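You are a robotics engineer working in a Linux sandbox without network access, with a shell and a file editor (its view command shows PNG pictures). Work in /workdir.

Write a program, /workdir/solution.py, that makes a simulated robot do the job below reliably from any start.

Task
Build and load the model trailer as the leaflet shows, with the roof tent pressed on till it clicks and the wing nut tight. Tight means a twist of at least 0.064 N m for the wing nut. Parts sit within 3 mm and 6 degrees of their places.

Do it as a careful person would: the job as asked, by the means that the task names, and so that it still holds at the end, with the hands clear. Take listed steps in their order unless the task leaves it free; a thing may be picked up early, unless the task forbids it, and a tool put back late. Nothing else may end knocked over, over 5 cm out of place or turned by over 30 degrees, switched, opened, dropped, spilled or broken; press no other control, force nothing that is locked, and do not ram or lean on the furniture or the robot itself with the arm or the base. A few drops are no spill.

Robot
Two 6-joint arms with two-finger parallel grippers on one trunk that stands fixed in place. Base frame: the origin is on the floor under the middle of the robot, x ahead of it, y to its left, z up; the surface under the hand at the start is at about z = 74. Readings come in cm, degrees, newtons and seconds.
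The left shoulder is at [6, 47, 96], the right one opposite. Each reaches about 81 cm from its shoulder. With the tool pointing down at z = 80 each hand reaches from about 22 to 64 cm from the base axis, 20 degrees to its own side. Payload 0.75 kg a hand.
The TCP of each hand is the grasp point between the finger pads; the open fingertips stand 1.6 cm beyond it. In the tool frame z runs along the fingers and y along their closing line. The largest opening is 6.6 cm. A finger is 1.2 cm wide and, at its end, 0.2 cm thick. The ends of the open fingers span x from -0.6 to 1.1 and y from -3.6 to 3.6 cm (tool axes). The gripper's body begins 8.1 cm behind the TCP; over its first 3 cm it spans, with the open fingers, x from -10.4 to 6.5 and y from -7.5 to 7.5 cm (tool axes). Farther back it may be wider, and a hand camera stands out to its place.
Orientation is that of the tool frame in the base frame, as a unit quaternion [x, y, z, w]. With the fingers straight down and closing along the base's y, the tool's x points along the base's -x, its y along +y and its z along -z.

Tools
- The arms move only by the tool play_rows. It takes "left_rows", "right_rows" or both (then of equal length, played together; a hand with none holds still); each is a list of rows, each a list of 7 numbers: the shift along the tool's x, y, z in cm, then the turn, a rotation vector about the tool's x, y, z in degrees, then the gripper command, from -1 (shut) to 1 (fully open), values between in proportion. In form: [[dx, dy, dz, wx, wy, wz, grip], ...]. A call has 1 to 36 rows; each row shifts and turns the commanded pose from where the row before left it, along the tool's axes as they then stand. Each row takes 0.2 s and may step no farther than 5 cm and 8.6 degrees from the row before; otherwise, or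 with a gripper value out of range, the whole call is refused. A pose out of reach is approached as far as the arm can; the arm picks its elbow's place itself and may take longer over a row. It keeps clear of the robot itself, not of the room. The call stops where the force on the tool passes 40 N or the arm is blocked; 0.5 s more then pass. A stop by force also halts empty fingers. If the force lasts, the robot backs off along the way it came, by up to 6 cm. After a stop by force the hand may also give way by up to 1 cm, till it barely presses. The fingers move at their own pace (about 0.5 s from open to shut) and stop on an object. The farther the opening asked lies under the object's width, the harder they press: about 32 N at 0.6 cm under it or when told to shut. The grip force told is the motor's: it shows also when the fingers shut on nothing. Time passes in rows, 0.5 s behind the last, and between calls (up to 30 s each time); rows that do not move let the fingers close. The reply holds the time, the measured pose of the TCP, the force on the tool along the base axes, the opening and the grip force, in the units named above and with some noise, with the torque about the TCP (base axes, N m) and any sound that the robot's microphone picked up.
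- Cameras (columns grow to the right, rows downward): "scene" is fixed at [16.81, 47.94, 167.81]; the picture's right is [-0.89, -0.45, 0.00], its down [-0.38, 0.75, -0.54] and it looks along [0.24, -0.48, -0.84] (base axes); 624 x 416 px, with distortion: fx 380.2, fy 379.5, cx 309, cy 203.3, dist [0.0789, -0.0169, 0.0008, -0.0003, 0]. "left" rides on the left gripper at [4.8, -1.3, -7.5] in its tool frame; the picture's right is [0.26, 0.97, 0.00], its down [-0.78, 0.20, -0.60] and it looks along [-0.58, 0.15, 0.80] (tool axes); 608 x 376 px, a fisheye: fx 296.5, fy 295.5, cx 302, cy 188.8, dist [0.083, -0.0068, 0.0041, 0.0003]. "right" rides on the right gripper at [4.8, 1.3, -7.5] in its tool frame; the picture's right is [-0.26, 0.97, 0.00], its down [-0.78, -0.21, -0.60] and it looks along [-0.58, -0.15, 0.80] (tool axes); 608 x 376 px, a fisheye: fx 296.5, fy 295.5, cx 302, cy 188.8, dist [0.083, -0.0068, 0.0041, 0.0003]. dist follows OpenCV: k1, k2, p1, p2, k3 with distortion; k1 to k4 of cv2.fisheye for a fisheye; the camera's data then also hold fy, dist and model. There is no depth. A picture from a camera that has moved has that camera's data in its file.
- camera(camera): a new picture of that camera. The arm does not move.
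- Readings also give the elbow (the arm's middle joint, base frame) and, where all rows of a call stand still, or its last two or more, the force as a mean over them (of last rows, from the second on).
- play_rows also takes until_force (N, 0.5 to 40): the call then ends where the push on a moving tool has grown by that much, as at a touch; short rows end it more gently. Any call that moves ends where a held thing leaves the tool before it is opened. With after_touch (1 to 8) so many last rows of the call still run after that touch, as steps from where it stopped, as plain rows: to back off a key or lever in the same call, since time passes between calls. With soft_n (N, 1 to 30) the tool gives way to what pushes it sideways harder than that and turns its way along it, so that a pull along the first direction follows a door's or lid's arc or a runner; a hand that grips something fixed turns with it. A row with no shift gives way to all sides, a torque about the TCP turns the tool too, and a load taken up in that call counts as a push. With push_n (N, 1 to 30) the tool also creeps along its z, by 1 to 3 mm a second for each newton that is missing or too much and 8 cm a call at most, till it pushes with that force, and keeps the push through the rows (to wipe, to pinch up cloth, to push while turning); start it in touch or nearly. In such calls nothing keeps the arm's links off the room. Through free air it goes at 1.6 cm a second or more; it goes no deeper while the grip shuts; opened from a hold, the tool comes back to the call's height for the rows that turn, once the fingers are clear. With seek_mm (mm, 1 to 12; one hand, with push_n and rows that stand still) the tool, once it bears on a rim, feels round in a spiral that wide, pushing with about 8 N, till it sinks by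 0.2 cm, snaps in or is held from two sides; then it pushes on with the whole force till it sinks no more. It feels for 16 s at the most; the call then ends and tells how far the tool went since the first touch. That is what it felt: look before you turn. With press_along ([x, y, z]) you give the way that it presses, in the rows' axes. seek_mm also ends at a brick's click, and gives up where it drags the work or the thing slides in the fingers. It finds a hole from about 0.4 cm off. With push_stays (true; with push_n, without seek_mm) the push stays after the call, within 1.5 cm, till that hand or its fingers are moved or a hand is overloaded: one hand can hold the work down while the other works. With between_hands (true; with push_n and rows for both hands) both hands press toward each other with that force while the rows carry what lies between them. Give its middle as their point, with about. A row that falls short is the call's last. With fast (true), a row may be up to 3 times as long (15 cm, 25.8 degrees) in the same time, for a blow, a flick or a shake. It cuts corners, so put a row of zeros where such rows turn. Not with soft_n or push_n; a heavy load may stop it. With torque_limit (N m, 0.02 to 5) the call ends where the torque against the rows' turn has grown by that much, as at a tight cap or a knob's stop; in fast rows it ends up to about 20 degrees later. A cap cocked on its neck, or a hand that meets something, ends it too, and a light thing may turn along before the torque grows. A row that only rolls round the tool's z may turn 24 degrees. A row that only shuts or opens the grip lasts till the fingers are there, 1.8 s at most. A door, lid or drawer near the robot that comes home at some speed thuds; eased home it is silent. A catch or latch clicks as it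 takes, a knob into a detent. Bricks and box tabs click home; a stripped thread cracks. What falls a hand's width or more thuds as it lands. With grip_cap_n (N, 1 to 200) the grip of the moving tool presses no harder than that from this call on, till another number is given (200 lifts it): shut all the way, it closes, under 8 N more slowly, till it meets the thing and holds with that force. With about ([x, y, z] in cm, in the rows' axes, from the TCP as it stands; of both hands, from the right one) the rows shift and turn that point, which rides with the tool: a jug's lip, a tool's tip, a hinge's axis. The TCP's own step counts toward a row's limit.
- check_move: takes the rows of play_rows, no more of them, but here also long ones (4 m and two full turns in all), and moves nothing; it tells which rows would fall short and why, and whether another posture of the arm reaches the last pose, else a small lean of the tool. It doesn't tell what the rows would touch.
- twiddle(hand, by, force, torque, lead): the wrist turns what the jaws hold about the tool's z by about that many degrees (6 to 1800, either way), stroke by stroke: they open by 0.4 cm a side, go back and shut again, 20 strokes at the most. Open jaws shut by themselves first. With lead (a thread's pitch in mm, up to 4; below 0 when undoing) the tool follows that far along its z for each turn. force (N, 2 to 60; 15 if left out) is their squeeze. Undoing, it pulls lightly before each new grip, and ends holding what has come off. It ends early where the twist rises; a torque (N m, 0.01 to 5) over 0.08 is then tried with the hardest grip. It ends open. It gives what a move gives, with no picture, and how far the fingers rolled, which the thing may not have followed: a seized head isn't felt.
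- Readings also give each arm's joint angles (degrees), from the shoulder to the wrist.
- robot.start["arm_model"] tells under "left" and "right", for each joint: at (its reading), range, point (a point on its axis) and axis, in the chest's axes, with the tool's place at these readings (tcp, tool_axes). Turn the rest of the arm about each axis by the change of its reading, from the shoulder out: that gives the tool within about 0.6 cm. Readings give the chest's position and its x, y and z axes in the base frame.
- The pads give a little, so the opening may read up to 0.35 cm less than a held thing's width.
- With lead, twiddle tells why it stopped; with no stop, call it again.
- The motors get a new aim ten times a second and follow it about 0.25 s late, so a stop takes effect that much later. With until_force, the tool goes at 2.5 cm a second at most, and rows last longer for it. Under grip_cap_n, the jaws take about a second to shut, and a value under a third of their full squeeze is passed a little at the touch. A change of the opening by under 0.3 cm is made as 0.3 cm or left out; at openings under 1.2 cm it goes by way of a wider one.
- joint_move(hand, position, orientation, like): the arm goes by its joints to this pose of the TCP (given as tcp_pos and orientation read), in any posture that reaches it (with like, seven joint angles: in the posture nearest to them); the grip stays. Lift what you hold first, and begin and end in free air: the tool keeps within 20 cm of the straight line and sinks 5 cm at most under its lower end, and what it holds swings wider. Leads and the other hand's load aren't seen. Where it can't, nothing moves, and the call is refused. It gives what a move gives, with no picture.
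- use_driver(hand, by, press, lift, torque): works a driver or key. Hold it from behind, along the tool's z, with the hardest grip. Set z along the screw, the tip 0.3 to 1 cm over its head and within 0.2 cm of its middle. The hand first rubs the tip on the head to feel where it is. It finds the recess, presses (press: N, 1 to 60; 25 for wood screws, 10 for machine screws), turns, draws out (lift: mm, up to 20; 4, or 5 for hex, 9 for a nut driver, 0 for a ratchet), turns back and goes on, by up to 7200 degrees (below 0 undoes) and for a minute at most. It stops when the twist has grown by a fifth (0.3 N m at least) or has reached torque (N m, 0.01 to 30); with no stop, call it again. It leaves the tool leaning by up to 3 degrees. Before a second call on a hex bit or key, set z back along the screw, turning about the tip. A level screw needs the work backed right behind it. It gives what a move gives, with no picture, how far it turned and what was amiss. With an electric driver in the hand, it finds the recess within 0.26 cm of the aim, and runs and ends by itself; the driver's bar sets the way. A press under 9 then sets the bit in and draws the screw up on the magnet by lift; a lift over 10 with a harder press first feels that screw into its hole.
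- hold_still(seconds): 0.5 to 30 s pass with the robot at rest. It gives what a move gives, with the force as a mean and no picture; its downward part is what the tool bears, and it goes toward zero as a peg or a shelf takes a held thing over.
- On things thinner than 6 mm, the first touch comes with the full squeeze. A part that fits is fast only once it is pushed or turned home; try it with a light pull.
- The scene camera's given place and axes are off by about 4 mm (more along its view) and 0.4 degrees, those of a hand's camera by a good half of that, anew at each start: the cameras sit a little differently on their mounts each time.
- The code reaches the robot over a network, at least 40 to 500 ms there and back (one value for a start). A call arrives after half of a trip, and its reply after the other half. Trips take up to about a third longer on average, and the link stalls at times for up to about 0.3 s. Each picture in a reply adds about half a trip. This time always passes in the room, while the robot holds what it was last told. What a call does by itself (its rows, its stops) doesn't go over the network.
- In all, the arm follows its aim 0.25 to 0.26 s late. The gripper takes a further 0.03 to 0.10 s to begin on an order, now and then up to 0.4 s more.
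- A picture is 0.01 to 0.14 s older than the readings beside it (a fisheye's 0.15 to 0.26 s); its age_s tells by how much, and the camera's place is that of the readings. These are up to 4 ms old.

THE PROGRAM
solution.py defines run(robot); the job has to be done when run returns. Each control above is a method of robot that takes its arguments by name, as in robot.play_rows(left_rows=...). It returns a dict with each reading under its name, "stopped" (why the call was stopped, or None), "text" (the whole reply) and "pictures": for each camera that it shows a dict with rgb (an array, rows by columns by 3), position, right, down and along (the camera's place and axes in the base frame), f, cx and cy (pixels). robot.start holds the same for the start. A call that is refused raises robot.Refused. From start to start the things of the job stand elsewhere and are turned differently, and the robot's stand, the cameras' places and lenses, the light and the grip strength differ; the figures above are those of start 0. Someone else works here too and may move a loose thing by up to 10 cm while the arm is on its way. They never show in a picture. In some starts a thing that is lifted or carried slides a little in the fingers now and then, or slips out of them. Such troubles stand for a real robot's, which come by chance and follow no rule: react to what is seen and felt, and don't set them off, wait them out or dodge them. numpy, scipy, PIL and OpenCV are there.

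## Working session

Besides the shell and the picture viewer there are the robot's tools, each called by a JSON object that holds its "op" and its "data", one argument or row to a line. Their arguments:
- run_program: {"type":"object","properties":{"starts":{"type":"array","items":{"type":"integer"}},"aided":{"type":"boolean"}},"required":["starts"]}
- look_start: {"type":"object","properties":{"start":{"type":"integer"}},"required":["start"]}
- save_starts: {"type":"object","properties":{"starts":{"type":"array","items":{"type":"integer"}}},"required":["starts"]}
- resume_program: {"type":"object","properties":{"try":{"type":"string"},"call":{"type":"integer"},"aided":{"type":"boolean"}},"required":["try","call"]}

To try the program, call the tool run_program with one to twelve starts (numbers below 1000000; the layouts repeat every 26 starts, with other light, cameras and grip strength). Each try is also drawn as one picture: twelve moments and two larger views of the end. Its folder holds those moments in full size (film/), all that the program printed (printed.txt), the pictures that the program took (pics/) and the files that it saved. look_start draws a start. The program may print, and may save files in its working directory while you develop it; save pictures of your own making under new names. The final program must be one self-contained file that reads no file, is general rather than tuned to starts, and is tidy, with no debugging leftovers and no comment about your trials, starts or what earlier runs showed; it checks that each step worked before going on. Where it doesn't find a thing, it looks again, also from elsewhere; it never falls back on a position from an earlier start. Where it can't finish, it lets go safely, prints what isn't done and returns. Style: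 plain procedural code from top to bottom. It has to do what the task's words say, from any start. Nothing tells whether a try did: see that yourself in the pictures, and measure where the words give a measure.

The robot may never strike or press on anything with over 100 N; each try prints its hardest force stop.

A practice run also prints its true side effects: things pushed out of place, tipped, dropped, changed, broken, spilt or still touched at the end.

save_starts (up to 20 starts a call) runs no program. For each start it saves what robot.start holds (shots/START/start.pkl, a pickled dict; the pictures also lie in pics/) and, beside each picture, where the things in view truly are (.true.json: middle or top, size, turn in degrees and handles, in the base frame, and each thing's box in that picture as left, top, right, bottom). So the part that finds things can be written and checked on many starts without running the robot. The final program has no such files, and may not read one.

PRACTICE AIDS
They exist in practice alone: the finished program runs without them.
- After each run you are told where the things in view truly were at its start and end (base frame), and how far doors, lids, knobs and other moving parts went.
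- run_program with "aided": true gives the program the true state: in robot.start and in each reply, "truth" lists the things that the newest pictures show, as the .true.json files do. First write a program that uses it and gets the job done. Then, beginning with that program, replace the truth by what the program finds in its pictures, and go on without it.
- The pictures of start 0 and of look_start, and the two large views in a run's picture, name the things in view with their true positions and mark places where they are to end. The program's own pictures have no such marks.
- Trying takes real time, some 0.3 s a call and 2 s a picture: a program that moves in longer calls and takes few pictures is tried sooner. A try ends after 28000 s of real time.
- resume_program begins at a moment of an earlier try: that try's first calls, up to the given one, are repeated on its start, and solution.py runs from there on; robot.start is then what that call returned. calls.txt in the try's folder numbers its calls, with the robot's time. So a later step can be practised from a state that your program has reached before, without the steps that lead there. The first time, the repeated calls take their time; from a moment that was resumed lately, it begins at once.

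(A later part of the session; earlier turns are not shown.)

```bash
cd /workdir; cat src/30_vision.py src/40_arms.py src/45_space.py
```

```text
# ---------------------------------------------------------------------------------------------
# Fitting a shape to the edges in a picture.
# ---------------------------------------------------------------------------------------------


def make_view(picture, camera):
    """A picture with its gradients; camera is where it was taken from."""
    tone = np.sqrt((picture["rgb"].astype(np.float32) + 4) / 259)
    tone = cv2.GaussianBlur(tone, (0, 0), 0.6)
    gx, gy = cv2.Scharr(tone, -1, 1, 0) / 32, cv2.Scharr(tone, -1, 0, 1) / 32
    noise = float(np.percentile(np.sqrt((gx * gx + gy * gy).sum(2)), 30))
    return {"lens": picture, "camera": camera, "gx": gx, "gy": gy, "floor": max(0.005, 2.2 * noise), "hand": []}


def in_picture(view, pixels, border=3):
    rows, columns = view["gx"].shape[:2]
    return ((pixels > border) & (pixels < np.array([columns, rows]) - 1 - border)).all(-1)


def hidden(points, eye, blockers):
    """Which points can't be seen from eye. Blockers are (shape, pose, margin)."""
    out, ranges = np.zeros(len(points), bool), np.linalg.norm(points - eye, axis=1)[:, None]
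    rays = (points - eye) / ranges
    for shape, pose, margin in blockers:
        middles = carry(pose, shape["middles"]) - eye
        along, radii = rays @ middles.T, shape["radii"] + abs(margin)
        grazed = ((middles**2).sum(1) - along**2 < radii**2) & (along < ranges + radii) & (along > -radii)
        start = (eye - pose[:3, 3]) @ pose[:3, :3]
        for k in np.flatnonzero(grazed.any(0)):
            near, planes = np.flatnonzero(grazed[:, k] & ~out), shape["planes"][k]
            rate = planes[:, :3] @ ((points[near] - eye) @ pose[:3, :3]).T
            rate[np.abs(rate) < 1e-9] = 1e-9
            t = (margin - planes[:, 3] - planes[:, :3] @ start)[:, None] / rate
            out[near] = np.where(rate < 0, t, 0).max(0, initial=0) < np.where(rate > 0, t, 1).min(0, initial=1)
    return out


def visible_edges(view, shape, pose, others=(), border=3):
    """Indices of the shape's edge points that show in the view."""
    eye = carry(inverse(pose), view["camera"][:3, 3])
    facing = np.einsum("nij,nj->ni", shape["normals"], unit(eye - shape["points"]))
    shown = np.where(shape["sharp"], facing.max(1) > 0.05, facing[:, 0] * facing[:, 1] < 0)
    local = carry(inverse(view["camera"]) @ pose, shape["points"])
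    index = np.flatnonzero(shown & (local[:, 2] > 0.5) & in_picture(view, to_pixels(view["lens"], local), border))
    blockers = [(shape, pose, -0.02), *view["hand"], *others]
    return index[~hidden(carry(pose, shape["points"][index]), view["camera"][:3, 3], blockers)]


def project_edges(view, shape, pose, index):
    """Pixels, edge normals and weights of edge points, and how the pixels move with the pose."""
    seen = inverse(view["camera"]) @ pose
    points = shape["points"][index]
    local = carry(seen, points)
    pixels = to_pixels(view["lens"], local)
    slide = np.stack([to_pixels(view["lens"], local + 1e-3 * seen[:3, k]) - pixels for k in range(3)], -1) / 1e-3
    along = np.einsum("nij,nj->ni", slide, shape["steps"][index])
    weights = np.minimum(1, np.linalg.norm(along, axis=1) / 4)
    motion = np.concatenate([slide, np.radians(np.cross(points[:, None], slide))], 2)
    return pixels, unit(along[:, ::-1] * [-1, 1]), weights, motion


def edge_peaks(view, pixels, normals, reach):
    """Offsets along each normal at which the picture has a like-running edge, and their clearness."""
    offsets = np.arange(-reach, reach + 0.1, 0.5)
    tangents = normals[:, ::-1] * [1, -1]
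    gx = gy = 0
    for side in (-1.2, 0, 1.2):
        at = (pixels + side * tangents)[:, None] + offsets[:, None] * normals[:, None]
        at = at.astype(np.float32)
        gx = gx + cv2.remap(view["gx"], at, None, cv2.INTER_CUBIC) / 3
        gy = gy + cv2.remap(view["gy"], at, None, cv2.INTER_CUBIC) / 3
    nx, ny = normals[:, 0, None, None], normals[:, 1, None, None]
    across, along = np.linalg.norm(gx * nx + gy * ny, axis=2), np.linalg.norm(gx * ny - gy * nx, axis=2)
    before, here, after = across[:, :-2], across[:, 1:-1], across[:, 2:]
    clear = np.clip((here - 0.6 * view["floor"]) / (2 * view["floor"]), 0, 1)
    clear *= (here >= before) & (here > after) & (along[:, 1:-1] < 0.5 * here)
    shift = 0.25 * (before - after) / np.minimum(before - 2 * here + after, -1e-9)
    return offsets[1:-1] + np.clip(shift, -0.25, 0.25), clear


def pull_to_peaks(places, clear, at, width):
    """For each edge point, the nearby peak that it is drawn to and how surely it belongs there."""
    pull = clear * np.exp(-0.5 * ((places - at[:, None]) / width) ** 2)
    total = pull.sum(1)
    return (pull * places).sum(1) / (total + 1e-9), total / (total + 0.15)


def best_guess(score, count, rounds):
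    """Searches the unit normal space for the highest score(samples, round)."""
    random = np.random.default_rng(0)
    samples = random.normal(size=(count, 6)) * np.linspace(0, 1.3, count)[:, None] ** 0.5
    for step in range(rounds):
        order = np.argsort(-score(samples, step))
        elite = samples[order[:count // 25]]
        fresh = elite[np.arange(count - len(elite)) % len(elite)]
        fresh = fresh + random.multivariate_normal(np.zeros(6), 0.2 * np.cov(elite.T) + 1e-5 * np.eye(6), len(fresh))
        samples = np.vstack([elite, fresh])
    return samples[0]


def edge_maps(view):
    """For each of eight edge directions, every pixel's distance from such an edge."""
    if "maps" not in view:
        pick = (view["gx"] ** 2 + view["gy"] ** 2).argmax(2)[..., None]
        gx, gy = (np.take_along_axis(view[key], pick, 2)[..., 0] for key in ("gx", "gy"))
        scale = 100 / view["floor"]
        edges = cv2.Canny((gx * scale).astype(np.int16), (gy * scale).astype(np.int16), 70, 130, L2gradient=True) > 0
        angle = np.arctan2(gy, gx)
        view["maps"] = np.array([cv2.distanceTransform(
            (~(edges & (np.abs(np.cos(angle - k * np.pi / 8)) > 0.95))).astype(np.uint8), cv2.DIST_L2, 3)
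            for k in range(8)])
    return view["maps"]


def nearness(view, pixels, normals, motion, moves, width):
    """For each move of a shape, how near each of its edge points then comes to a like-running edge."""
    maps, moves, motion = edge_maps(view), moves.astype(np.float32), motion.astype(np.float32)
    x, y = ((moves @ motion[:, k].T + (pixels[:, k] + 0.5).astype(np.float32)).astype(np.int32) for k in (0, 1))
    channel = np.round(np.arctan2(normals[:, 1], normals[:, 0]) * 8 / np.pi).astype(np.int32) % 8
    distance = maps.take((y + channel * maps.shape[1]) * maps.shape[2] + x, mode="clip") / np.float32(width)
    return 1 / (1 + distance * distance)


def search_pose(view, shape, pose, doubt, others=()):
    """The pose within doubt (a covariance in the shape's frame) that best meets the picture's edges."""
    index = visible_edges(view, shape, pose, others)
    if len(index) < 10:
        return pose
    index = index[np.random.default_rng(0).permutation(len(index))[:260]]
    pixels, normals, weights, motion = project_edges(view, shape, pose, index)
    root = np.linalg.cholesky(doubt + 1e-10 * np.eye(6))
    motion = motion @ root
    widths = np.geomspace(np.clip(np.sqrt((motion**2).sum(2).mean()) / 3, 1.5, 5), 1.0, 7)

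    def score(samples, step):
        near = nearness(view, pixels, normals, motion, samples, widths[step])
        return near @ weights / weights.sum() - 0.004 * (samples**2).sum(1)

    return pose @ from_twist(root @ best_guess(score, 1250, len(widths)))


def refine_pose(view, shape, pose, guess, doubt, others=()):
    """Settles the pose on the nearest edges. Gives it with the share and number of edge points that
    found an edge, and the information (inverse covariance) that the picture holds about it."""
    prior = np.linalg.inv(doubt + 1e-10 * np.eye(6))
    fit = {"pose": pose, "match": 0.0, "count": 0.0, "info": np.zeros((6, 6)), "slope": np.zeros(6)}
    for widths in ((2.0, 1.6, 1.3, 1.0), (1.0, 0.8, 0.7, 0.7, 0.7)):
        index = visible_edges(view, shape, pose, others)
        if len(index) < 6:
            break
        pixels, normals, weights, motion = project_edges(view, shape, pose, index)
        rows = np.einsum("ni,nij->nj", normals, motion)
        places, clear = edge_peaks(view, pixels, normals, 6)
        strayed, move = to_twist(inverse(guess) @ pose), np.zeros(6)
        for width in widths:
            target, sure = pull_to_peaks(places, clear, rows @ move, width)
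            weighted = rows.T * (weights * sure / (1.6 * width) ** 2)
            move = np.linalg.solve(weighted @ rows + prior, weighted @ target - prior @ strayed)
        pose = pose @ from_twist(move)
        hit = ((np.abs(places - (rows @ move)[:, None]) < 1.0) * np.minimum(1, 3 * clear)).max(1)
        fit = {"pose": pose, "match": hit @ weights / weights.sum(), "count": hit @ weights,
               "info": weighted @ rows, "slope": weighted @ (target - rows @ move)}
    return fit


def fit_pose(view, shape, guess, doubt, others=()):
    """The best of a fit from the guess itself and one from a search around it."""
    fits = [refine_pose(view, shape, pose, guess, doubt, others)
            for pose in (guess, search_pose(view, shape, guess, doubt, others))]
    prior = np.linalg.inv(doubt + 1e-10 * np.eye(6))
    for fit in fits:
        strayed = to_twist(inverse(guess) @ fit["pose"])
        fit["strayed"] = float(np.sqrt(strayed @ prior @ strayed))
        fit["doubt"] = np.linalg.inv(fit["info"] + prior)
    return max(fits, key=lambda fit: fit["match"] - 0.003 * fit["strayed"] ** 2)


# ---------------------------------------------------------------------------------------------
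# The arms. Joint angles are true ones unless they are called "read": true = read + offsets.
# ---------------------------------------------------------------------------------------------
HANDS = ("left", "right")
SHOULDERS = {"left": np.array([6, 47, 96]), "right": np.array([6, -47, 96])}
UPPER_ARM, FOREARM, HAND_LENGTH, ELBOW_BEND = 30.585, 30.0, 19.97, 11.23
JOINT_LIMITS = np.array([(-110, -60, ELBOW_BEND + 14, -110, 12, -168), (110, 67, 160, 110, 120, 168)])
FRICTION_LAG = np.array([0.09, 0.7, 0.27, 0.1, 0.17, 0.1])
LEAST_STEP = np.array([0.04, 0.12, 0.1, 0.1, 0.1, 0.15])
WIDE_OPEN = 6.6


def arm_pose(hand, q):
    """The tool's frame at these joint angles."""
    elbow = frame(SHOULDERS[hand]) @ turn(2, q[0]) @ turn(1, q[1] + ELBOW_BEND) @ frame((0, 0, UPPER_ARM))
    wrist = elbow @ turn(1, q[2] - ELBOW_BEND) @ frame((0, 0, FOREARM))
    return wrist @ turn(2, q[3]) @ turn(1, q[4]) @ turn(2, q[5]) @ frame((0, 0, HAND_LENGTH))


def arm_joints(hand, poses):
    """Joint angles for one tool frame or many. Out of reach, the elbow comes out straight."""
    wrist = poses[..., :3, 3] - HAND_LENGTH * poses[..., :3, 2] - SHOULDERS[hand]
    waist = np.arctan2(wrist[..., 1], wrist[..., 0])
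    bend = np.arccos(np.clip(((wrist**2).sum(-1) - UPPER_ARM**2 - FOREARM**2) / (2 * UPPER_ARM * FOREARM), -1, 1))
    upper = np.arctan2(np.hypot(wrist[..., 0], wrist[..., 1]), wrist[..., 2])
    upper -= np.arctan2(FOREARM * np.sin(bend), UPPER_ARM + FOREARM * np.cos(bend))
    c, s, down, out = np.cos(waist), np.sin(waist), np.cos(upper + bend), np.sin(upper + bend)
    forearm = np.stack([c * down, s * down, -out, -s, c, 0 * c, c * out, s * out, down], -1)
    m = forearm.reshape(*np.shape(c), 3, 3) @ poses[..., :3, :3]
    joints = [waist, upper, bend, np.arctan2(m[..., 1, 2], m[..., 0, 2]),
              np.arccos(np.clip(m[..., 2, 2], -1, 1)), np.arctan2(m[..., 2, 1], -m[..., 2, 0])]
    return np.degrees(np.stack(joints, -1)) + (0, -ELBOW_BEND, ELBOW_BEND, 0, 0, 0)


def strain(hand, poses):
    """How hard tool frames are for an arm: 0 well inside its ranges, infinite beyond them."""
    joints = arm_joints(hand, poses)
    room = np.minimum(joints - JOINT_LIMITS[0], JOINT_LIMITS[1] - joints) / (10, 10, 30, 40, 20, 20)
    return np.where(room.min(-1) > 0.1, (np.clip(1 - room, 0, 1) ** 2).sum(-1), np.inf)


def read_joints(reply, hand):
    """The joint readings, sharpened by the finer reading of the TCP."""
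    mirror = -1 if hand == "left" else 1
    joints = np.delete(reply[hand + "_joint angles"], 2) * (mirror, 1, 1, mirror, 1, mirror)
    here = arm_pose(hand, joints)[:3, 3]
    rates = np.array([arm_pose(hand, joints + step)[:3, 3] - here for step in 0.01 * np.eye(6)]) / 0.01
    return joints + rates @ np.linalg.solve(rates.T @ rates + 0.02 * np.eye(3), reply[hand + "_tcp_pos"] - here)


def new_arm(reply, hand):
    """sense is the way that each joint last ran; bias is where it rests from its target, friction aside."""
    read = read_joints(reply, hand)
    return {"read": read, "aim": arm_pose(hand, read), "offsets": np.zeros(6), "sense": np.ones(6),
            "bias": np.array([0, 0.4, 0, 0, 0, 0]), "opening": WIDE_OPEN, "width": reply[hand + "_gripper_width"],
            "load": None, "parked": False}


def tool_pose(job, hand):
    arm = job["arms"][hand]
    return arm_pose(hand, arm["read"] + arm["offsets"])


def note_reply(job, reply):
    job["reply"] = reply
    for hand, arm in job["arms"].items():
        arm["read"], arm["width"] = read_joints(reply, hand), reply[hand + "_gripper_width"]
        if reply["stopped"]:
            arm["aim"] = arm_pose(hand, arm["read"])
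    return not reply["stopped"]


def play(job, hand, aims, **options):
    """Plays rows through these commanded frames. False if a call was stopped."""
    arm, rows, last = job["arms"][hand], [], job["arms"][hand]["aim"]
    grip = float(np.clip(2 * arm["opening"] / WIDE_OPEN - 1, -1, 1))
    for aim in aims:
        distance, angle = gap(last, aim)
        for left in range(int(max(distance / 4.9, angle / 8.5)) + 1, 0, -1):
            step = to_twist(inverse(last) @ aim) / left
            last = last @ from_twist(step)
            rows.append(([*map(float, step), grip], last))
    for first in range(0, len(rows), 36):
        batch = rows[first:first + 36]
        arm["aim"] = batch[-1][1]
        reply = job["robot"].play_rows(**{hand + "_rows": [row for row, _ in batch]}, **options)
        if not note_reply(job, reply):
            return False
        if "out of reach" in reply["text"]:
            arm["aim"] = arm_pose(hand, arm["read"])
            return False
    return True


def follow(job, hand, path, free=True, **options):
    """Moves through a list of joint angles. Each target leads its joint by as much as friction holds
    that joint back; a move through free air also measures the joints' bias anew."""
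    arm = job["arms"][hand]
    at, target, moved, targets = arm["read"], arm_joints(hand, arm["aim"]), np.zeros(6, bool), []
    for joints in path:
        step = joints - arm["offsets"] - at
        going = (np.abs(step) > LEAST_STEP) | (moved & (step * arm["sense"] > 0))
        turned = going & (step * arm["sense"] < 0)
        arm["sense"] = np.where(turned, -arm["sense"], arm["sense"])
        lead = arm["sense"] * FRICTION_LAG - arm["bias"]
        if turned.any() and not targets:
            targets.append(np.where(turned, at + lead, target))
        at, moved = np.where(going, at + step, at), moved | going
        target = np.where(going, at + lead, target)
        targets.append(target)
    done = play(job, hand, [arm_pose(hand, joints) for joints in targets + targets[-1:]], **options)
    if done and free:
        arm["bias"] = arm["bias"] + moved * 0.65 * np.clip(arm["read"] - at, -1.5, 1.5)
    return done


def line_path(hand, start, goal, step=2.0):
    """Joint angles along the straight way between two tool frames."""
    distance, angle = gap(start, goal)
    count = int(max(distance / step, angle / (2 * step))) + 1
    return list(arm_joints(hand, np.array([blend(start, goal, (k + 1) / count) for k in range(count)])))


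def swing_path(hand, start, goal):
    """Joint angles that change evenly between two sets of them, gently at both ends."""
    marks = [arm_pose(hand, start + (goal - start) * share) for share in np.linspace(0, 1, 7)]
    distance, angle = 6 * np.max([gap(a, b) for a, b in zip(marks, marks[1:])], axis=0)
    count = int(max(distance / 4.2, angle / 8)) + 1
    shares = np.r_[0.35, 1:count, count - 0.35, count] / count if count > 1 else (0.5, 1)
    return [start + (goal - start) * share for share in shares]


def glide(job, hand, pose, step=2.0, **options):
    return follow(job, hand, line_path(hand, tool_pose(job, hand), pose, step), **options)


def settle(job, hand, pose, tolerance=0.08, tries=3):
    """Brings the tool to rest at a pose in free air."""
    for _ in range(tries):
        distance, angle = gap(tool_pose(job, hand), pose)
        if distance < tolerance and angle < 7 * tolerance:
            break
        if not glide(job, hand, pose, 1.0):
            return False
    return True


def set_opening(job, hand, opening, **options):
    job["arms"][hand]["opening"] = opening
    return play(job, hand, [job["arms"][hand]["aim"]] * 2, **options)


# ---------------------------------------------------------------------------------------------
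# Free space: a map of how high things stand, against which the hand and its load are checked.
# ---------------------------------------------------------------------------------------------
CELL, MAP_CORNER, MAP_SIZE = 0.1, np.array([10, -75]), (900, 1500)
MARGINS = (0.1, 0.3, 0.6, 1.2, 2.0)


def skin(solids, spacing):
    """Points spread over the surfaces of convex solids."""
    points = []
    for corners in solids:
        for a, b, c in corners[ConvexHull(corners).simplices]:
            n = int(max(np.linalg.norm([b - a, c - a, c - b], axis=1)) / spacing * 1.5) + 1
            i, j = np.nonzero(np.add.outer(np.arange(n + 1), np.arange(n + 1)) <= n)
            points.append(a + np.outer(i, b - a) / n + np.outer(j, c - a) / n)
    points = np.concatenate([*solids, *points])
    return points[np.unique(np.round(points / spacing), axis=0, return_index=True)[1]]


def gripper_model():
    """The fingers as the camera sees them, and surface points of a finger and of the gripper's body."""
    finger = finger_solids(1)
    tip, root = skin([np.concatenate(finger)], 0.25), skin(finger, 0.6)
    body = [block(-2.2, 2.2, -7.5, 7.5, -10.2, -7.0), block(3.6, 6.5, -3.6, 3.6, -11, -6.8),
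            block(-10.4, 6.5, -3.2, 3.2, -15, -9.6), block(-3.5, 3.5, -3.5, 3.5, -24, -9.6)]
    return {"fingers": {side: make_shape(finger_solids(side)) for side in SIDES},
            "finger": np.vstack([tip[tip[:, 2] > -2], root[root[:, 2] < -2]]), "body": skin(body, 1.2)}


def height_map(job, without=()):
    """For each of the margins, the height of the things when they are grown by that margin."""
    heights = np.full(MAP_SIZE, job["board"]["pose"][2, 3] - BOARD_THICK, np.float32)
    solids = [carry(thing["pose"], solid) for thing in job["things"] for solid in thing["shape"]["solids"]
              if thing["pose"] is not None and thing["name"] not in without]
    for solid in sorted(solids, key=lambda solid: solid[:, 2].max()):
        cells = np.round((solid[:, 1::-1] - MAP_CORNER[::-1]) / CELL).astype(np.int32)
        cv2.fillConvexPoly(heights, cv2.convexHull(cells), float(solid[:, 2].max()))
    grown, kernels = [], [cv2.getStructuringElement(kind, (3, 3)) for kind in (cv2.MORPH_CROSS, cv2.MORPH_RECT)]
    for step in range(1, round(MARGINS[-1] / CELL) + 1):
        heights = cv2.dilate(heights, kernels[step % 2])
        if round(step * CELL, 2) in MARGINS:
            grown.append(heights + step * CELL)
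    return grown


def headroom(heights, points):
    """How far the lowest of the points lies above a height map."""
    cells = np.clip(np.round((points[:, :2] - MAP_CORNER) / CELL).astype(int), 0, np.array(MAP_SIZE) - 1)
    return (points[:, 2] - heights[cells[:, 0], cells[:, 1]]).min()


def finger_points(job, *openings):
    finger = job["gripper"]["finger"]
    return np.vstack([(finger + (0, opening / 2, 0)) * (1, side, 1) for side in SIDES for opening in openings])


def clearance(job, space, pose, fingers):
    """0 if the hand at this pose would touch something, up to 3 with ample room."""
    fingers, body = carry(pose, fingers), carry(pose, job["gripper"]["body"])
    level = 0
    while level < 3 and headroom(space[level], fingers) > 0 and headroom(space[level + 2], body) > 0:
        level += 1
    return level


def within_reach(hand, pose):
    """The pose, drawn level toward the shoulder as far as the arm needs it."""
    wrist = pose[:3, 3] - HAND_LENGTH * pose[:3, 2] - SHOULDERS[hand]
    allowed = np.sqrt(max(59.5**2 - wrist[2] ** 2, 1)) / np.hypot(wrist[0], wrist[1])
    return frame((*wrist[:2] * min(0, allowed - 1), 0)) @ pose


def travel_path(job, hand, goal):
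    """Joint angles of the lowest way to a pose that keeps well above everything: up, across, down."""
    arm, start = job["arms"][hand], tool_pose(job, hand)
    load = arm["load"]
    heights = height_map(job, [load["name"]] if load else [])[-1]
    points = [finger_points(job, arm["width"], arm["opening"])[::5], job["gripper"]["body"][::2]]
    points = np.vstack(points + ([carry(arm["hold"], load["skin"])] if load else []))
    ends = []
    for pose in (start, goal):
        rise = max(0.0, -headroom(heights, carry(pose, points)) + 0.3)
        ends.append(within_reach(hand, raised(pose, rise)) if rise else pose)
    for level in min(end[2, 3] for end in ends) + np.arange(0, 30, 2.0):
        up, over = (within_reach(hand, raised(end, level - end[2, 3])) if level > end[2, 3] else end for end in ends)
        across = swing_path(hand, arm_joints(hand, up), arm_joints(hand, over))
        if all(headroom(heights, carry(arm_pose(hand, joints), points)) > -0.3 for joints in across):
            break
    corners = [(start, ends[0]), (ends[0], up), None, (over, ends[1]), (ends[1], goal)]
    return [joints for pair in corners if pair is None or gap(*pair)[0] > 0.05
            for joints in (line_path(hand, *pair) if pair else across)]


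def travel(job, hand, goal):
    """Takes a hand to a pose, after the other one has made way."""
    other = HANDS[hand == "left"]
    if not job["arms"][other]["parked"]:
        park(job, other)
    job["arms"][hand]["parked"] = False
    return follow(job, hand, travel_path(job, hand, goal))


def pointing(yaw, lean=0.0, toward=0.0):
    """The tool pointing down, then leaning toward a bearing. At yaw 0 its camera faces away from the robot."""
    return turn(2, toward) @ turn(1, -lean) @ turn(2, yaw - toward) @ turn(1, 180)


def park(job, hand):
    side = 1 if hand == "left" else -1
    job["arms"][hand]["parked"] = True
    return follow(job, hand, travel_path(job, hand, frame((32, 42 * side, 100)) @ pointing(0)))
```

```bash
cd /workdir; cat src/50_sight.py src/55_find.py
```

```text
# ---------------------------------------------------------------------------------------------
# Looking: pictures from the hands, and the errors of the cameras and joints.
# ---------------------------------------------------------------------------------------------


def camera_frame(picture):
    axes = np.array([picture["right"], picture["down"], picture["along"]]).T
    return frame(picture["position"], Rotation.from_matrix(axes).as_matrix())


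def seen_from(pose, origin, doubt):
    """A doubt given in the frame origin, as a doubt in the frame pose."""
    m = adjoint(inverse(pose) @ origin)
    return m @ doubt @ m.T


def measure_mount(job, hand, picture):
    """Where the camera truly sits on the tool, from how the open fingers show in its picture."""
    arm = job["arms"][hand]
    told = inverse(arm_pose(hand, arm["read"])) @ camera_frame(picture)
    marks = [(line + (0, side * arm["width"] / 2, 0), normal) for side in SIDES for line, normal in finger_model(side)[1]]
    screens = [block(0, 0.1, 0, 0.1, -30, -29)]
    doubt = seen_from(np.eye(4), told, spread(0.17, 0.17, 0.3, 0.17, 0.17, 0.17))
    fit = fit_pose(make_view(picture, told), make_shape([], marks, screens, 0.1), np.eye(4), doubt)
    return inverse(fit["pose"]) @ told if fit["match"] > 0.5 else told


def aim_view(job, view):
    """Sets a hand view's camera and fingers by the present calibration."""
    arm = job["arms"][view["by"]]
    view["tool"] = arm_pose(view["by"], view["read"] + arm["offsets"])
    view["camera"] = view["tool"] @ arm["mount"]
    view["hand"] = [(job["gripper"]["fingers"][side], view["tool"] @ frame((0, side * view["width"] / 2, 0)), 0.1)
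                    for side in SIDES]
    return view


def take_view(job, hand):
    arm = job["arms"][hand]
    picture = job["robot"].camera(camera=hand)["pictures"][hand]
    return aim_view(job, {**make_view(picture, None), "by": hand, "read": arm["read"], "width": arm["width"]})


def look_pose(job, hand, point, distance, yaw, lean=0.0, toward=0.0, lowest=0.0):
    """An easy pose near the wished one from which the point shows between the fingertips, or None."""
    mount = job["arms"][hand]["mount"]
    ahead = mount[:3, 3] + unit((-0.38, -0.08 * mount[1, 3], 1)) * distance
    wish = pointing(yaw, lean, toward)
    turns = np.array([pointing(yaw + more, tilt, bearing) for more in (0, -30, 30, -60, 60)
                      for tilt in range(0, 56, 5) for bearing in range(0, 360, 30)])
    poses = frame(point) @ turns @ frame(-ahead)
    change = np.arccos(np.clip((np.einsum("nij,ij->n", turns, wish) - 2) / 2, -1, 1))
    costs = np.where(poses[:, 2, 3] > lowest, strain(hand, poses) + 2 * change, np.inf)
    space, fingers = height_map(job), finger_points(job, WIDE_OPEN)
    for k in np.argsort(costs)[:60]:
        if costs[k] < np.inf and clearance(job, space, raised(poses[k], -2), fingers) == 3:
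            return poses[k]
    return None


def find_board(picture, height):
    """The board's rough pose, from where the scene picture shows wood with plain table round it."""
    cell, corner = 0.5, np.array([0, -80])
    x, y = np.meshgrid(corner[0] + cell * np.arange(220), corner[1] + cell * np.arange(320), indexing="ij")
    local = carry(inverse(camera_frame(picture)), np.stack([x, y, np.full(x.shape, height)], -1))
    ground = cv2.remap(picture["rgb"], to_pixels(picture, local).astype(np.float32), None, cv2.INTER_LINEAR) + 4.0
    warmth, light = np.log(ground[..., 0] / ground[..., 2]), ground.max(2)
    lit = light > 0.45 * np.percentile(light, 95)
    table, wood = np.percentile(warmth[lit], (20, 95))
    evidence = (np.clip((2 * warmth - table - wood) / (0.5 * (wood - table)), -1, 1) * lit).astype(np.float32)
    best = (-np.inf, None)
    u, v = np.meshgrid(*[cell * np.arange(-100, 101)] * 2, indexing="ij")
    for yaw in np.arange(-40, 40.1, 2):
        c, s = np.cos(np.radians(yaw)), np.sin(np.radians(yaw))
        beyond = np.maximum(np.abs(c * u + s * v) - BOARD_HALF[0], np.abs(c * v - s * u) - BOARD_HALF[1])
        pattern = np.select([beyond < -3, beyond < 0, beyond < 3], [0.3, 1, -1], 0).astype(np.float32)
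        scores = cv2.filter2D(evidence, -1, pattern, borderType=cv2.BORDER_CONSTANT)
        at = np.unravel_index(scores.argmax(), scores.shape)
        if scores[at] > best[0]:
            best = (scores[at], flat(x[at], y[at], height, yaw))
    return best[1]


def calibrate(job, sightings):
    """Finds the joint offsets and the poses of the board and trailer that agree best with all sightings."""
    def poses_of(values):
        return {"board": flat(*values[12:16]), "trailer": flat(*values[16:18], values[14] + DECK_HEIGHT, values[18])}

    def misfit(values):
        poses, out = poses_of(values), [values[:12] / np.tile((1, 1, 1, 3, 3, 3), 2), (values[12:] - first[12:]) / 10]
        for view, name, seen, weight in sightings:
            offsets = values[6:12] if view["by"] == "right" else values[:6]
            camera = arm_pose(view["by"], view["read"] + offsets) @ job["arms"][view["by"]]["mount"]
            miss = weight @ to_twist(inverse(camera @ seen) @ poses[name])
            out.append(miss / (1 + miss @ miss / 40) ** 0.25)
        return np.concatenate([*out, [(values[14] - TABLE_HEIGHT - BOARD_THICK) / 0.3]])

    board, trailer = job["board"]["pose"], job["trailer"]["pose"]
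    first = np.r_[(*(job["arms"][hand]["offsets"] for hand in HANDS),
                   board[:3, 3], yaw_of(board), trailer[:2, 3], yaw_of(trailer))]
    values = least_squares(misfit, first, max_nfev=12).x
    job["arms"]["left"]["offsets"], job["arms"]["right"]["offsets"] = values[:6], values[6:12]
    for name, pose in poses_of(values).items():
        job[name]["pose"] = pose


def wrist_doubt(view, pose, shift, angle):
    """The doubt about a thing's pose that comes from the arm which holds the camera."""
    return seen_from(pose, view["tool"] @ frame((0, 0, -HAND_LENGTH / 2)), spread(*[shift] * 3, *[angle] * 3))


def sighting(view, name, fit):
    """A thing's pose as the camera saw it, with the weight that this deserves."""
    noise = np.linalg.inv(fit["info"] / 6 + 1e-4 * np.eye(6)) + wrist_doubt(view, fit["pose"], 0.07, 0.12)
    return view, name, inverse(view["camera"]) @ fit["pose"], np.linalg.cholesky(np.linalg.inv(noise)).T


def sightings_in(job, view, shift, angle):
    out = []
    for name in ("trailer", "board"):
        thing, pose = job[name], job[name]["pose"]
        doubt = wrist_doubt(view, pose, shift, angle) + spread(shift, shift, 0.05, 0.1, 0.1, angle / 2)
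        fit = fit_pose(view, thing["shape"], pose, doubt, blockers(job, thing))
        trace("  sighting", name, fit["match"], fit["count"], fit["strayed"], to_twist(inverse(pose) @ fit["pose"]))
        if fit["match"] > 0.5 and fit["count"] > 60:
            out.append(sighting(view, name, fit))
    return out


def blockers(job, *without):
    """The known things that may hide something."""
    return [(thing["shape"], thing["pose"], 0.1) for thing in job["things"]
            if thing["pose"] is not None and not any(thing is other for other in without)]


# ---------------------------------------------------------------------------------------------
# Finding things.
# ---------------------------------------------------------------------------------------------
FOUND, SURELY_FOUND, GRID = 0.4, 0.7, 0.3
ROUND = ("bottle", "wheel")
GREY, GREEN = ((0, 0), (0.05, -0.12)), ((-0.04, -0.25), (-0.02, -0.6))
TINTS = {  # the palest and the fullest look of each part's colour, as log(red / green) and log(blue / green)
    "tank": ((-0.2, 0.17), (-0.65, 0.48)), "can": ((0.35, -0.04), (1.2, -0.2)), "chest": ((0.18, -0.7), (0.32, -1.8)),
    "bottle": ((0.42, -0.65), (0.75, -1.35)), "mudguard": GREEN, "side": GREEN, "end": GREEN,
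    "cooler": ((0, 0), (0.08, -0.17)), "wheel": GREY, "rack": GREY, "hoop": ((0, 0), (0.2, -0.35)),
    "tent": ((0.08, -0.25), (0.25, -0.7)), "nut": ((0.12, -0.4), (0.5, -1.2))}
LIGHTNESS = {"cooler": (0.15, 9), "wheel": (-9, -0.8), "rack": (-9, -0.8), "nut": (-1.1, 9)}
ON_SIDE, ON_END, UPSIDE_DOWN = turn(0, 90), turn(1, 90), turn(0, 180)
OTHER_RESTS = {"tank": (ON_SIDE, ON_END), "cooler": (ON_SIDE, ON_END, UPSIDE_DOWN), "chest": (ON_SIDE, ON_END),
               "can": (ON_SIDE, ON_END), "bottle": (ON_SIDE,), "mudguard": (ON_SIDE, UPSIDE_DOWN), "side": (ON_SIDE,),
               "end": (ON_SIDE,), "hoop": (ON_SIDE,), "rack": (), "wheel": (ON_SIDE,), "tent": (ON_SIDE, UPSIDE_DOWN),
               "nut": (ON_SIDE, UPSIDE_DOWN)}


def colours_of(view):
    """For each pixel log(red / green), log(blue / green), and its lightness against the usual one."""
    if "colours" not in view:
        logs = np.log(cv2.blur(view["lens"]["rgb"], (3, 3)) + np.float32(6))
        usual = np.percentile(logs[::4, ::4, 1], 70)
        view["colours"] = np.dstack([logs[..., ::2] - logs[..., 1:2], logs[..., 1] - usual]).astype(np.float32)
    return view["colours"]


def suits(colours, kind):
    """How well colours suit a kind of part, washed out by glare or not."""
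    chroma, (pale, full) = colours[..., :2], np.array(TINTS[kind], np.float32)
    share = np.clip((chroma - pale) @ (full - pale) / ((full - pale) @ (full - pale)), 0, 1)
    tint = np.exp(-((chroma - pale - share[..., None] * (full - pale)) ** 2).sum(-1) / (2 * 0.08**2))
    if kind == "nut":
        tint = np.maximum(tint, np.clip(8 * colours[..., 2] - 1.5, 0, 1))
    dark, light = LIGHTNESS.get(kind, (-9, 9))
    return tint * np.clip(1 - 3.5 * np.maximum(dark - colours[..., 2], colours[..., 2] - light), 0.1, 1)


def surface_pixels(view, thing, pose, others):
    """Pixels that the thing would fill."""
    points = thing["skin"][np.random.default_rng(0).permutation(len(thing["skin"]))[:60]]
    points = carry(pose, 0.9 * points + 0.1 * points.mean(0))
    pixels = to_pixels(view["lens"], carry(inverse(view["camera"]), points))
    return pixels[in_picture(view, pixels) & ~hidden(points, view["camera"][:3, 3], [*view["hand"], *others])]


def rough_poses(view, thing, guesses, radius, keep, others=()):
    """Slides each guess over the table, up to radius each way, and gives those that best meet the picture."""
    found, tint = [], suits(colours_of(view), thing["kind"]) if thing["kind"] in TINTS else None
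    for guess in guesses:
        index = visible_edges(view, thing["shape"], guess, others)
        if len(index) < 12:
            continue
        index = index[np.random.default_rng(0).permutation(len(index))[:200]]
        pixels, normals, weights, motion = project_edges(view, thing["shape"], guess, index)
        motion = motion[:, :, :3] @ guess[:2, :3].T
        width = np.clip(np.ptp(pixels, axis=0).max() / 24, 1.2, 3)
        steps = np.arange(-radius, radius + 1e-6, max(radius / 14, 0.85 * width / np.abs(motion).max((1, 2)).mean()))
        shifts = np.stack(np.meshgrid(steps, steps), -1).reshape(-1, 2)
        scores = nearness(view, pixels, normals, motion, shifts, width) @ weights / (weights.sum() + 3)
        if tint is not None:
            at = (surface_pixels(view, thing, guess, others) + (shifts @ motion.mean(0).T)[:, None]).astype(int)
            scores *= 0.2 + tint.take(at[..., 1] * tint.shape[1] + at[..., 0], mode="clip").sum(1) / (at.shape[1] + 1)
        found.append((scores.max(), frame((*shifts[scores.argmax()], 0)) @ guess))
    best = []
    for score, pose in sorted(found, key=lambda entry: -entry[0]):
        if len(best) < keep and all(np.dot(gap(pose, other), (1, 0.07)) > 1 for _, other in best):
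            best.append((score, pose))
    return best


def on_trailer(job):
    return [thing for thing in job["things"] if thing["seat"] is not None]


def move_trailer(job, pose):
    for thing in on_trailer(job):
        thing["pose"] = pose @ thing["seat"]


def find_trailer(job, view, middle, reach):
    """The best fit of the trailer and its load within reach of a pose on the board, or None."""
    whole = {"kind": "trailer", "shape": joined([(thing["shape"], thing["seat"]) for thing in on_trailer(job)])}
    steps, others = np.arange(-reach, reach + 1, 5), blockers(job, job["board"], *on_trailer(job))
    guesses = [frame((x, y, 0)) @ middle @ turn(2, yaw) for x in steps for y in steps for yaw in (-6, 0, 6)]
    fits = [fit_pose(view, whole["shape"], pose, wrist_doubt(view, pose, 0.6, 2.5) + spread(1, 1, 0.1, 0.1, 0.1, 3), others)
            for _, pose in rough_poses(view, whole, guesses, 3.5, 3, others)]
    fits = [fit for fit in fits if fit["match"] > 0.55 and fit["count"] > 100]
    return max(fits, key=lambda fit: fit["match"], default=None)


def ground_height(job, points):
    """The height of the board or table under each point."""
    board = job["board"]["pose"]
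    on_board = (np.abs(carry(inverse(board), points)[..., :2]) < BOARD_HALF).all(-1)
    return board[2, 3] - BOARD_THICK * ~on_board


def rested(job, thing, pose):
    """The pose, raised or lowered until the thing touches the board or table."""
    points = carry(pose, thing["skin"])
    return raised(pose, (ground_height(job, points) - points[:, 2]).max())


def rest_guesses(job, thing, spot, rest):
    """Ways in which a thing may lie at a spot on one of its sides, also leaning on the board's edge."""
    middle, size = thing["skin"].mean(0), np.ptp(thing["skin"], axis=0).max()
    board = job["board"]["pose"]
    local = carry(inverse(board), (*spot, 0))[:2]
    beyond = np.abs(local) - BOARD_HALF
    outward = yaw_of(board) + (90 * np.sign(local[1]) if beyond[1] > beyond[0] else 180 * (local[0] < 0))
    tilts = (0, min(18, 70 / size)) if -1.5 < beyond.max() < size / 2 + 1.5 else (0,)
    upright = rest[2, 2] > 0.9
    span = 1 if upright and thing["kind"] in ROUND else 180 if abs(rest[2, 2]) > 0.9 and thing["kind"] != "rack" else 360
    return [rested(job, thing, flat(*spot, 0, outward) @ turn(1, tilt) @ turn(2, yaw) @ rest @ frame(-middle))
            for tilt in tilts for yaw in np.arange(0, span, np.clip(90 / size, 6, 20))]


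def table_grid(job):
    """Points over the board and the table round it, about as high as the middles of loose parts."""
    x, y = np.meshgrid(np.arange(-22.5, 34, GRID), np.arange(-54, 54, GRID), indexing="ij")
    return np.stack([x, y, np.full(x.shape, 0.4)], -1)


def from_above(job, view):
    """A view's colours and edges on the table's grid, and how well it shows each cell."""
    if "above" not in view:
        grid, back = table_grid(job), inverse(view["camera"])
        free = np.ones(view["gx"].shape[:2], np.uint8)
        for shape, pose, _ in view["hand"]:
            for solid in shape["solids"]:
                local = carry(back @ pose, (solid[:, None] + solid[::2]).reshape(-1, 3) / 2)
                cv2.fillConvexPoly(free, cv2.convexHull(to_pixels(view["lens"], local).astype(np.int32)), 0)
        local = carry(back @ job["board"]["pose"], grid)
        pixels, ranges = to_pixels(view["lens"], local).astype(np.float32), np.linalg.norm(local, axis=2)
        steep = (view["camera"][2, 3] - job["board"]["pose"][2, 3]) / ranges
        free = cv2.remap(cv2.erode(free, np.ones((9, 9), np.uint8)), pixels, None, cv2.INTER_NEAREST)
        strength = np.sqrt((view["gx"] ** 2 + view["gy"] ** 2).sum(2)) / view["floor"]
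        edges = cv2.blur(np.clip(strength / 5 - 0.3, 0, 1), (3, 3))
        off_rim = np.abs((np.abs(grid[..., :2]) - BOARD_HALF).max(2)) > 0.7
        view["above"] = (cv2.remap(colours_of(view), pixels, None, cv2.INTER_LINEAR),
                         cv2.remap(edges, pixels, None, cv2.INTER_LINEAR) * off_rim,
                         (free * (local[..., 2] > 1) * steep**3 * 30 / np.maximum(ranges, 20)).astype(np.float32))
    return view["above"]


def spot_scores(job, thing, views):
    """For each cell of the grid, how much the views show of the thing's colour with edges that nothing known explains."""
    grid, back = table_grid(job), inverse(job["board"]["pose"])
    solids = [carry(back @ pose, solid) for shape, pose, _ in blockers(job, thing) for solid in shape["solids"]]
    total, weight = 0, 0.3
    for view in views:
        colours, edges, share = from_above(job, view)
        eye, free = carry(back, view["camera"][:3, 3]), np.ones(share.shape, np.uint8)
        for solid in solids[1:]:
            cast = eye + (solid - eye) * (eye[2] - grid[0, 0, 2]) / np.maximum(eye[2] - solid[:, 2:], 2)
            cv2.fillConvexPoly(free, cv2.convexHull(((cast - grid[0, 0])[:, 1::-1] / GRID).astype(np.int32)), 0)
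        free = cv2.erode(free, np.ones((5, 5), np.uint8)) * (share > 0)
        evidence = suits(colours, thing["kind"]) * np.minimum(1, 4 * cv2.blur(edges * free, (7, 7)))
        total, weight = total + share * free * evidence, weight + share * free
    size = np.ptp(thing["skin"], axis=0).max()
    scores = cv2.GaussianBlur((total / weight).astype(np.float32), (0, 0), min(1.4, 0.25 * size) / GRID)
    length = int(3 * size / GRID)
    return scores - np.maximum(cv2.blur(scores, (length, 1)), cv2.blur(scores, (1, length)))


def likely_spots(job, thing, views, count):
    scores, grid, spots = spot_scores(job, thing, views), carry(job["board"]["pose"], table_grid(job)), []
    least = max(0.015, 0.15 * scores.max())
    while len(spots) < count and scores.max() > least:
        spots.append(grid[np.unravel_index(scores.argmax(), scores.shape)])
        scores[np.linalg.norm(grid - spots[-1], axis=2) < 3] = 0
    return spots


def agree(job, thing, pose, doubt, views):
    """Fits a pose to several views in turn. Gives a score of how well they bear it out, and the pose."""
    hits, edges, tints, others = 0, 6, [0.5], blockers(job, thing)
    for view in views:
        slack = wrist_doubt(view, pose, 0.1, 0.25)
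        fit = fit_pose(view, thing["shape"], pose, doubt + slack, others)
        if fit["count"] == 0:
            continue
        hits, edges = hits + fit["count"] / (1 + 0.015 * fit["strayed"] ** 2), edges + fit["count"] / fit["match"]
        at = surface_pixels(view, thing, fit["pose"], others).astype(int)
        tints += list(suits(colours_of(view)[at[:, 1], at[:, 0]], thing["kind"]))
        info = np.linalg.inv(np.linalg.inv(fit["info"] / 4 + 1e-4 * np.eye(6)) + slack)
        doubt = np.linalg.inv(np.linalg.inv(doubt) + info)
        pose = pose @ from_twist(doubt @ info @ to_twist(inverse(pose) @ fit["pose"]))
        if hits < 0.4 * (edges - 6):
            break
    return hits / edges * min(1, 0.6 + np.mean(tints)), pose


def best_views(job, thing, point, views, count):
    """The views that show the space round a point best."""
    cloud = point + 1.5 * unit(np.random.default_rng(0).normal(size=(30, 3))) * (1, 1, 0.2)
    scores = []
    for view in views:
        local = carry(inverse(view["camera"]), cloud)
        shown = in_picture(view, to_pixels(view["lens"], local), 8) & (local[:, 2] > 1)
        shown &= ~hidden(cloud, view["camera"][:3, 3], view["hand"] + blockers(job, thing))
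        distance = np.linalg.norm(local[0])
        scores.append(shown.mean() ** 2 * 30 / max(18, distance) * (view["camera"][2, 3] - point[2]) / distance)
    return [views[k] for k in np.argsort(scores)[::-1][:count] if scores[k] > 0.2]


def doubt_about(thing, pose, shift, angle):
    """The doubt about a thing that rests somewhere, given for shifts along the table and turns on it."""
    middle = frame(carry(pose, thing["skin"].mean(0)))
    return spinless(thing, seen_from(pose, middle, spread(shift, shift, 0.6 * shift, 0.7 * angle, 0.7 * angle, angle)))


def spinless(thing, doubt):
    """The doubt, less any turn of a round thing about its own axis."""
    keep = np.diag([1, 1, 1, 1, 1, 0.01 if thing["kind"] in ROUND else 1])
    return keep @ doubt @ keep


def locate(job, thing, views, spots):
    """Searches the views for a loose thing at some spots. Gives a score and its pose, or None for that."""
    best, others, radius = (FOUND, None), blockers(job, thing), 0.6 + 0.35 * np.ptp(thing["skin"], axis=0).max()
    for rests, count in (([np.eye(4)], len(spots)), (OTHER_RESTS[thing["kind"]], 4)):
        for spot in spots[:count]:
            near = best_views(job, thing, spot, views, 3)
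            guesses = [guess for rest in rests for guess in rest_guesses(job, thing, spot[:2], rest)]
            for _, pose in rough_poses(near[0], thing, guesses, radius, 3, others) if near else ():
                pose = rested(job, thing, pose)
                score, pose = agree(job, thing, pose, doubt_about(thing, pose, 0.35, 7), near)
                score -= 0.2 * max(0, abs(rested(job, thing, pose)[2, 3] - pose[2, 3]) - 0.3) + 0.04 * (1 - pose[2, 2])
                trace("   try", thing["name"], pose[2, :3], len(near), score, to_twist(inverse(job["board"]["pose"]) @ pose))
                best = max(best, (score, pose), key=lambda entry: entry[0])
                if score < 0.3:
                    break
            if best[0] > SURELY_FOUND:
                return best
    return best


SURVEY = (  # hand, what to look at, a point on it, distance, and the tool's yaw, lean and bearing of lean
    ("right", "trailer", (0, 0, 0), 25, 0, 0, 0), ("right", "trailer", (0, -2, 0), 21, -60, 30, 0),
    ("right", "board", (-12, -30, 0), 27, -90, 30, 90), ("right", "trailer", (0, -2, 0), 21, 90, 20, 90),
    ("right", "board", (6, -38, 0), 28, 90, 30, -90), ("right", "board", (-8, -42, 0), 27, 120, 30, -60),
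    ("right", "trailer", (0, 0, 0), 21, 160, 25, 0),
    ("left", "trailer", (0, 11, 0), 27, -50, 15, -50), ("left", "trailer", (0, 13, 0), 21, -130, 35, -30),
    ("left", "board", (-12, 40, 0), 27, -120, 30, 60), ("left", "board", (-12, 30, 0), 30, -90, 30, 90),
    ("left", "board", (6, 44, 0), 27, -90, 15, 90), ("left", "board", (-12, 22, 0), 30, 0, 15, 180),
    ("left", "trailer", (0, 14, 0), 21, 40, 30, -70), ("left", "board", (0, 22, 0), 30, 90, 30, -90),
    ("left", "board", (18, 38, 0), 27, 130, 30, -50), ("left", "board", (16, 26, 0), 27, 130, 30, -30))


def survey(job):
    """Looks over the table with both hands and calibrates the arms by it. Gives the views."""
    board, trailer = job["board"], job["trailer"]
    board["pose"] = find_board(job["robot"].start["pictures"]["scene"], TABLE_HEIGHT + BOARD_THICK)
    trailer["pose"] = raised(board["pose"], DECK_HEIGHT)
    views, sightings = [], []
    for hand, name, point, distance, *bearing in SURVEY:
        pose = look_pose(job, hand, carry(job[name]["pose"], point), distance, *bearing, lowest=TABLE_HEIGHT + 16)
        if pose is None or not travel(job, hand, pose):
            continue
        view = take_view(job, hand)
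        views.append(view)
        known = sum(other["by"] == hand and seen == "trailer" for other, seen, _, _ in sightings)
        if known:
            sightings += sightings_in(job, view, 0.7 / known, 1.8 / known)
        else:
            fit = find_trailer(job, view, trailer["pose"], 5)
            sightings += [sighting(view, "trailer", fit)] if fit else []
        calibrate(job, sightings)
        trace("survey", hand, [name for other, name, _, _ in sightings if other is view], job["arms"][hand]["offsets"], to_twist(board["pose"]), to_twist(inverse(board["pose"]) @ trailer["pose"]))
    sightings = [found for view in views for found in sightings_in(job, aim_view(job, view), 0.12, 0.25)]
    calibrate(job, sightings)
    trace("calibrated", len(sightings), *(arm["offsets"] for arm in job["arms"].values()), to_twist(board["pose"]), to_twist(inverse(board["pose"]) @ trailer["pose"]))
    return [aim_view(job, view) for view in views]


HOLDERS = {"side 1": (-12.5, -10.05, 1.33, 90), "side 2": (-12.5, 10.95, 1.33, 90), "end 1": (-13, -27.55, 1.33, 90),
           "end 2": (-8, -27.55, 1.33, 90), "hoop 1": (-3, -25.54, 1.33, 90), "hoop 2": (1.8, -25.54, 1.33, 90),
           "rack 1": (10.53, -29.05, 1.08, 0)}
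SEARCH_ORDER = ("tank", "chest", "can", "bottle", "mudguard", "wheel", "cooler", "tent", "side", "end", "hoop", "rack", "nut")


def find_parts(job, views):
    """Checks that the holders hold their parts, and searches the views for all other parts."""
    held = [thing for thing in job["things"] if thing["name"] in HOLDERS]
    for part in held:
        part["pose"] = job["board"]["pose"] @ flat(*HOLDERS[part["name"]])
    for part in held:
        near = best_views(job, part, carry(part["pose"], part["skin"].mean(0)), views, 3)
        poses = [part["pose"] @ turn(2, yaw) for yaw in (0, 180)[:1 + (part["kind"] == "rack")]]
        fits = [agree(job, part, pose, doubt_about(part, pose, 0.15, 1.2), near) for pose in poses]
        score, pose = max(fits, key=lambda fit: fit[0])
        trace("holder", part["name"], score, to_twist(inverse(poses[0]) @ pose))
        part["pose"] = pose if score > FOUND else None
    for kind in SEARCH_ORDER:
        for part in job["things"]:
            if part["kind"] == kind and part["pose"] is None:
                score, part["pose"] = locate(job, part, views, likely_spots(job, part, views, 8 if kind == "nut" else 3))
                trace("found", part["name"], score, part["pose"] is not None and to_twist(part["pose"]))
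```

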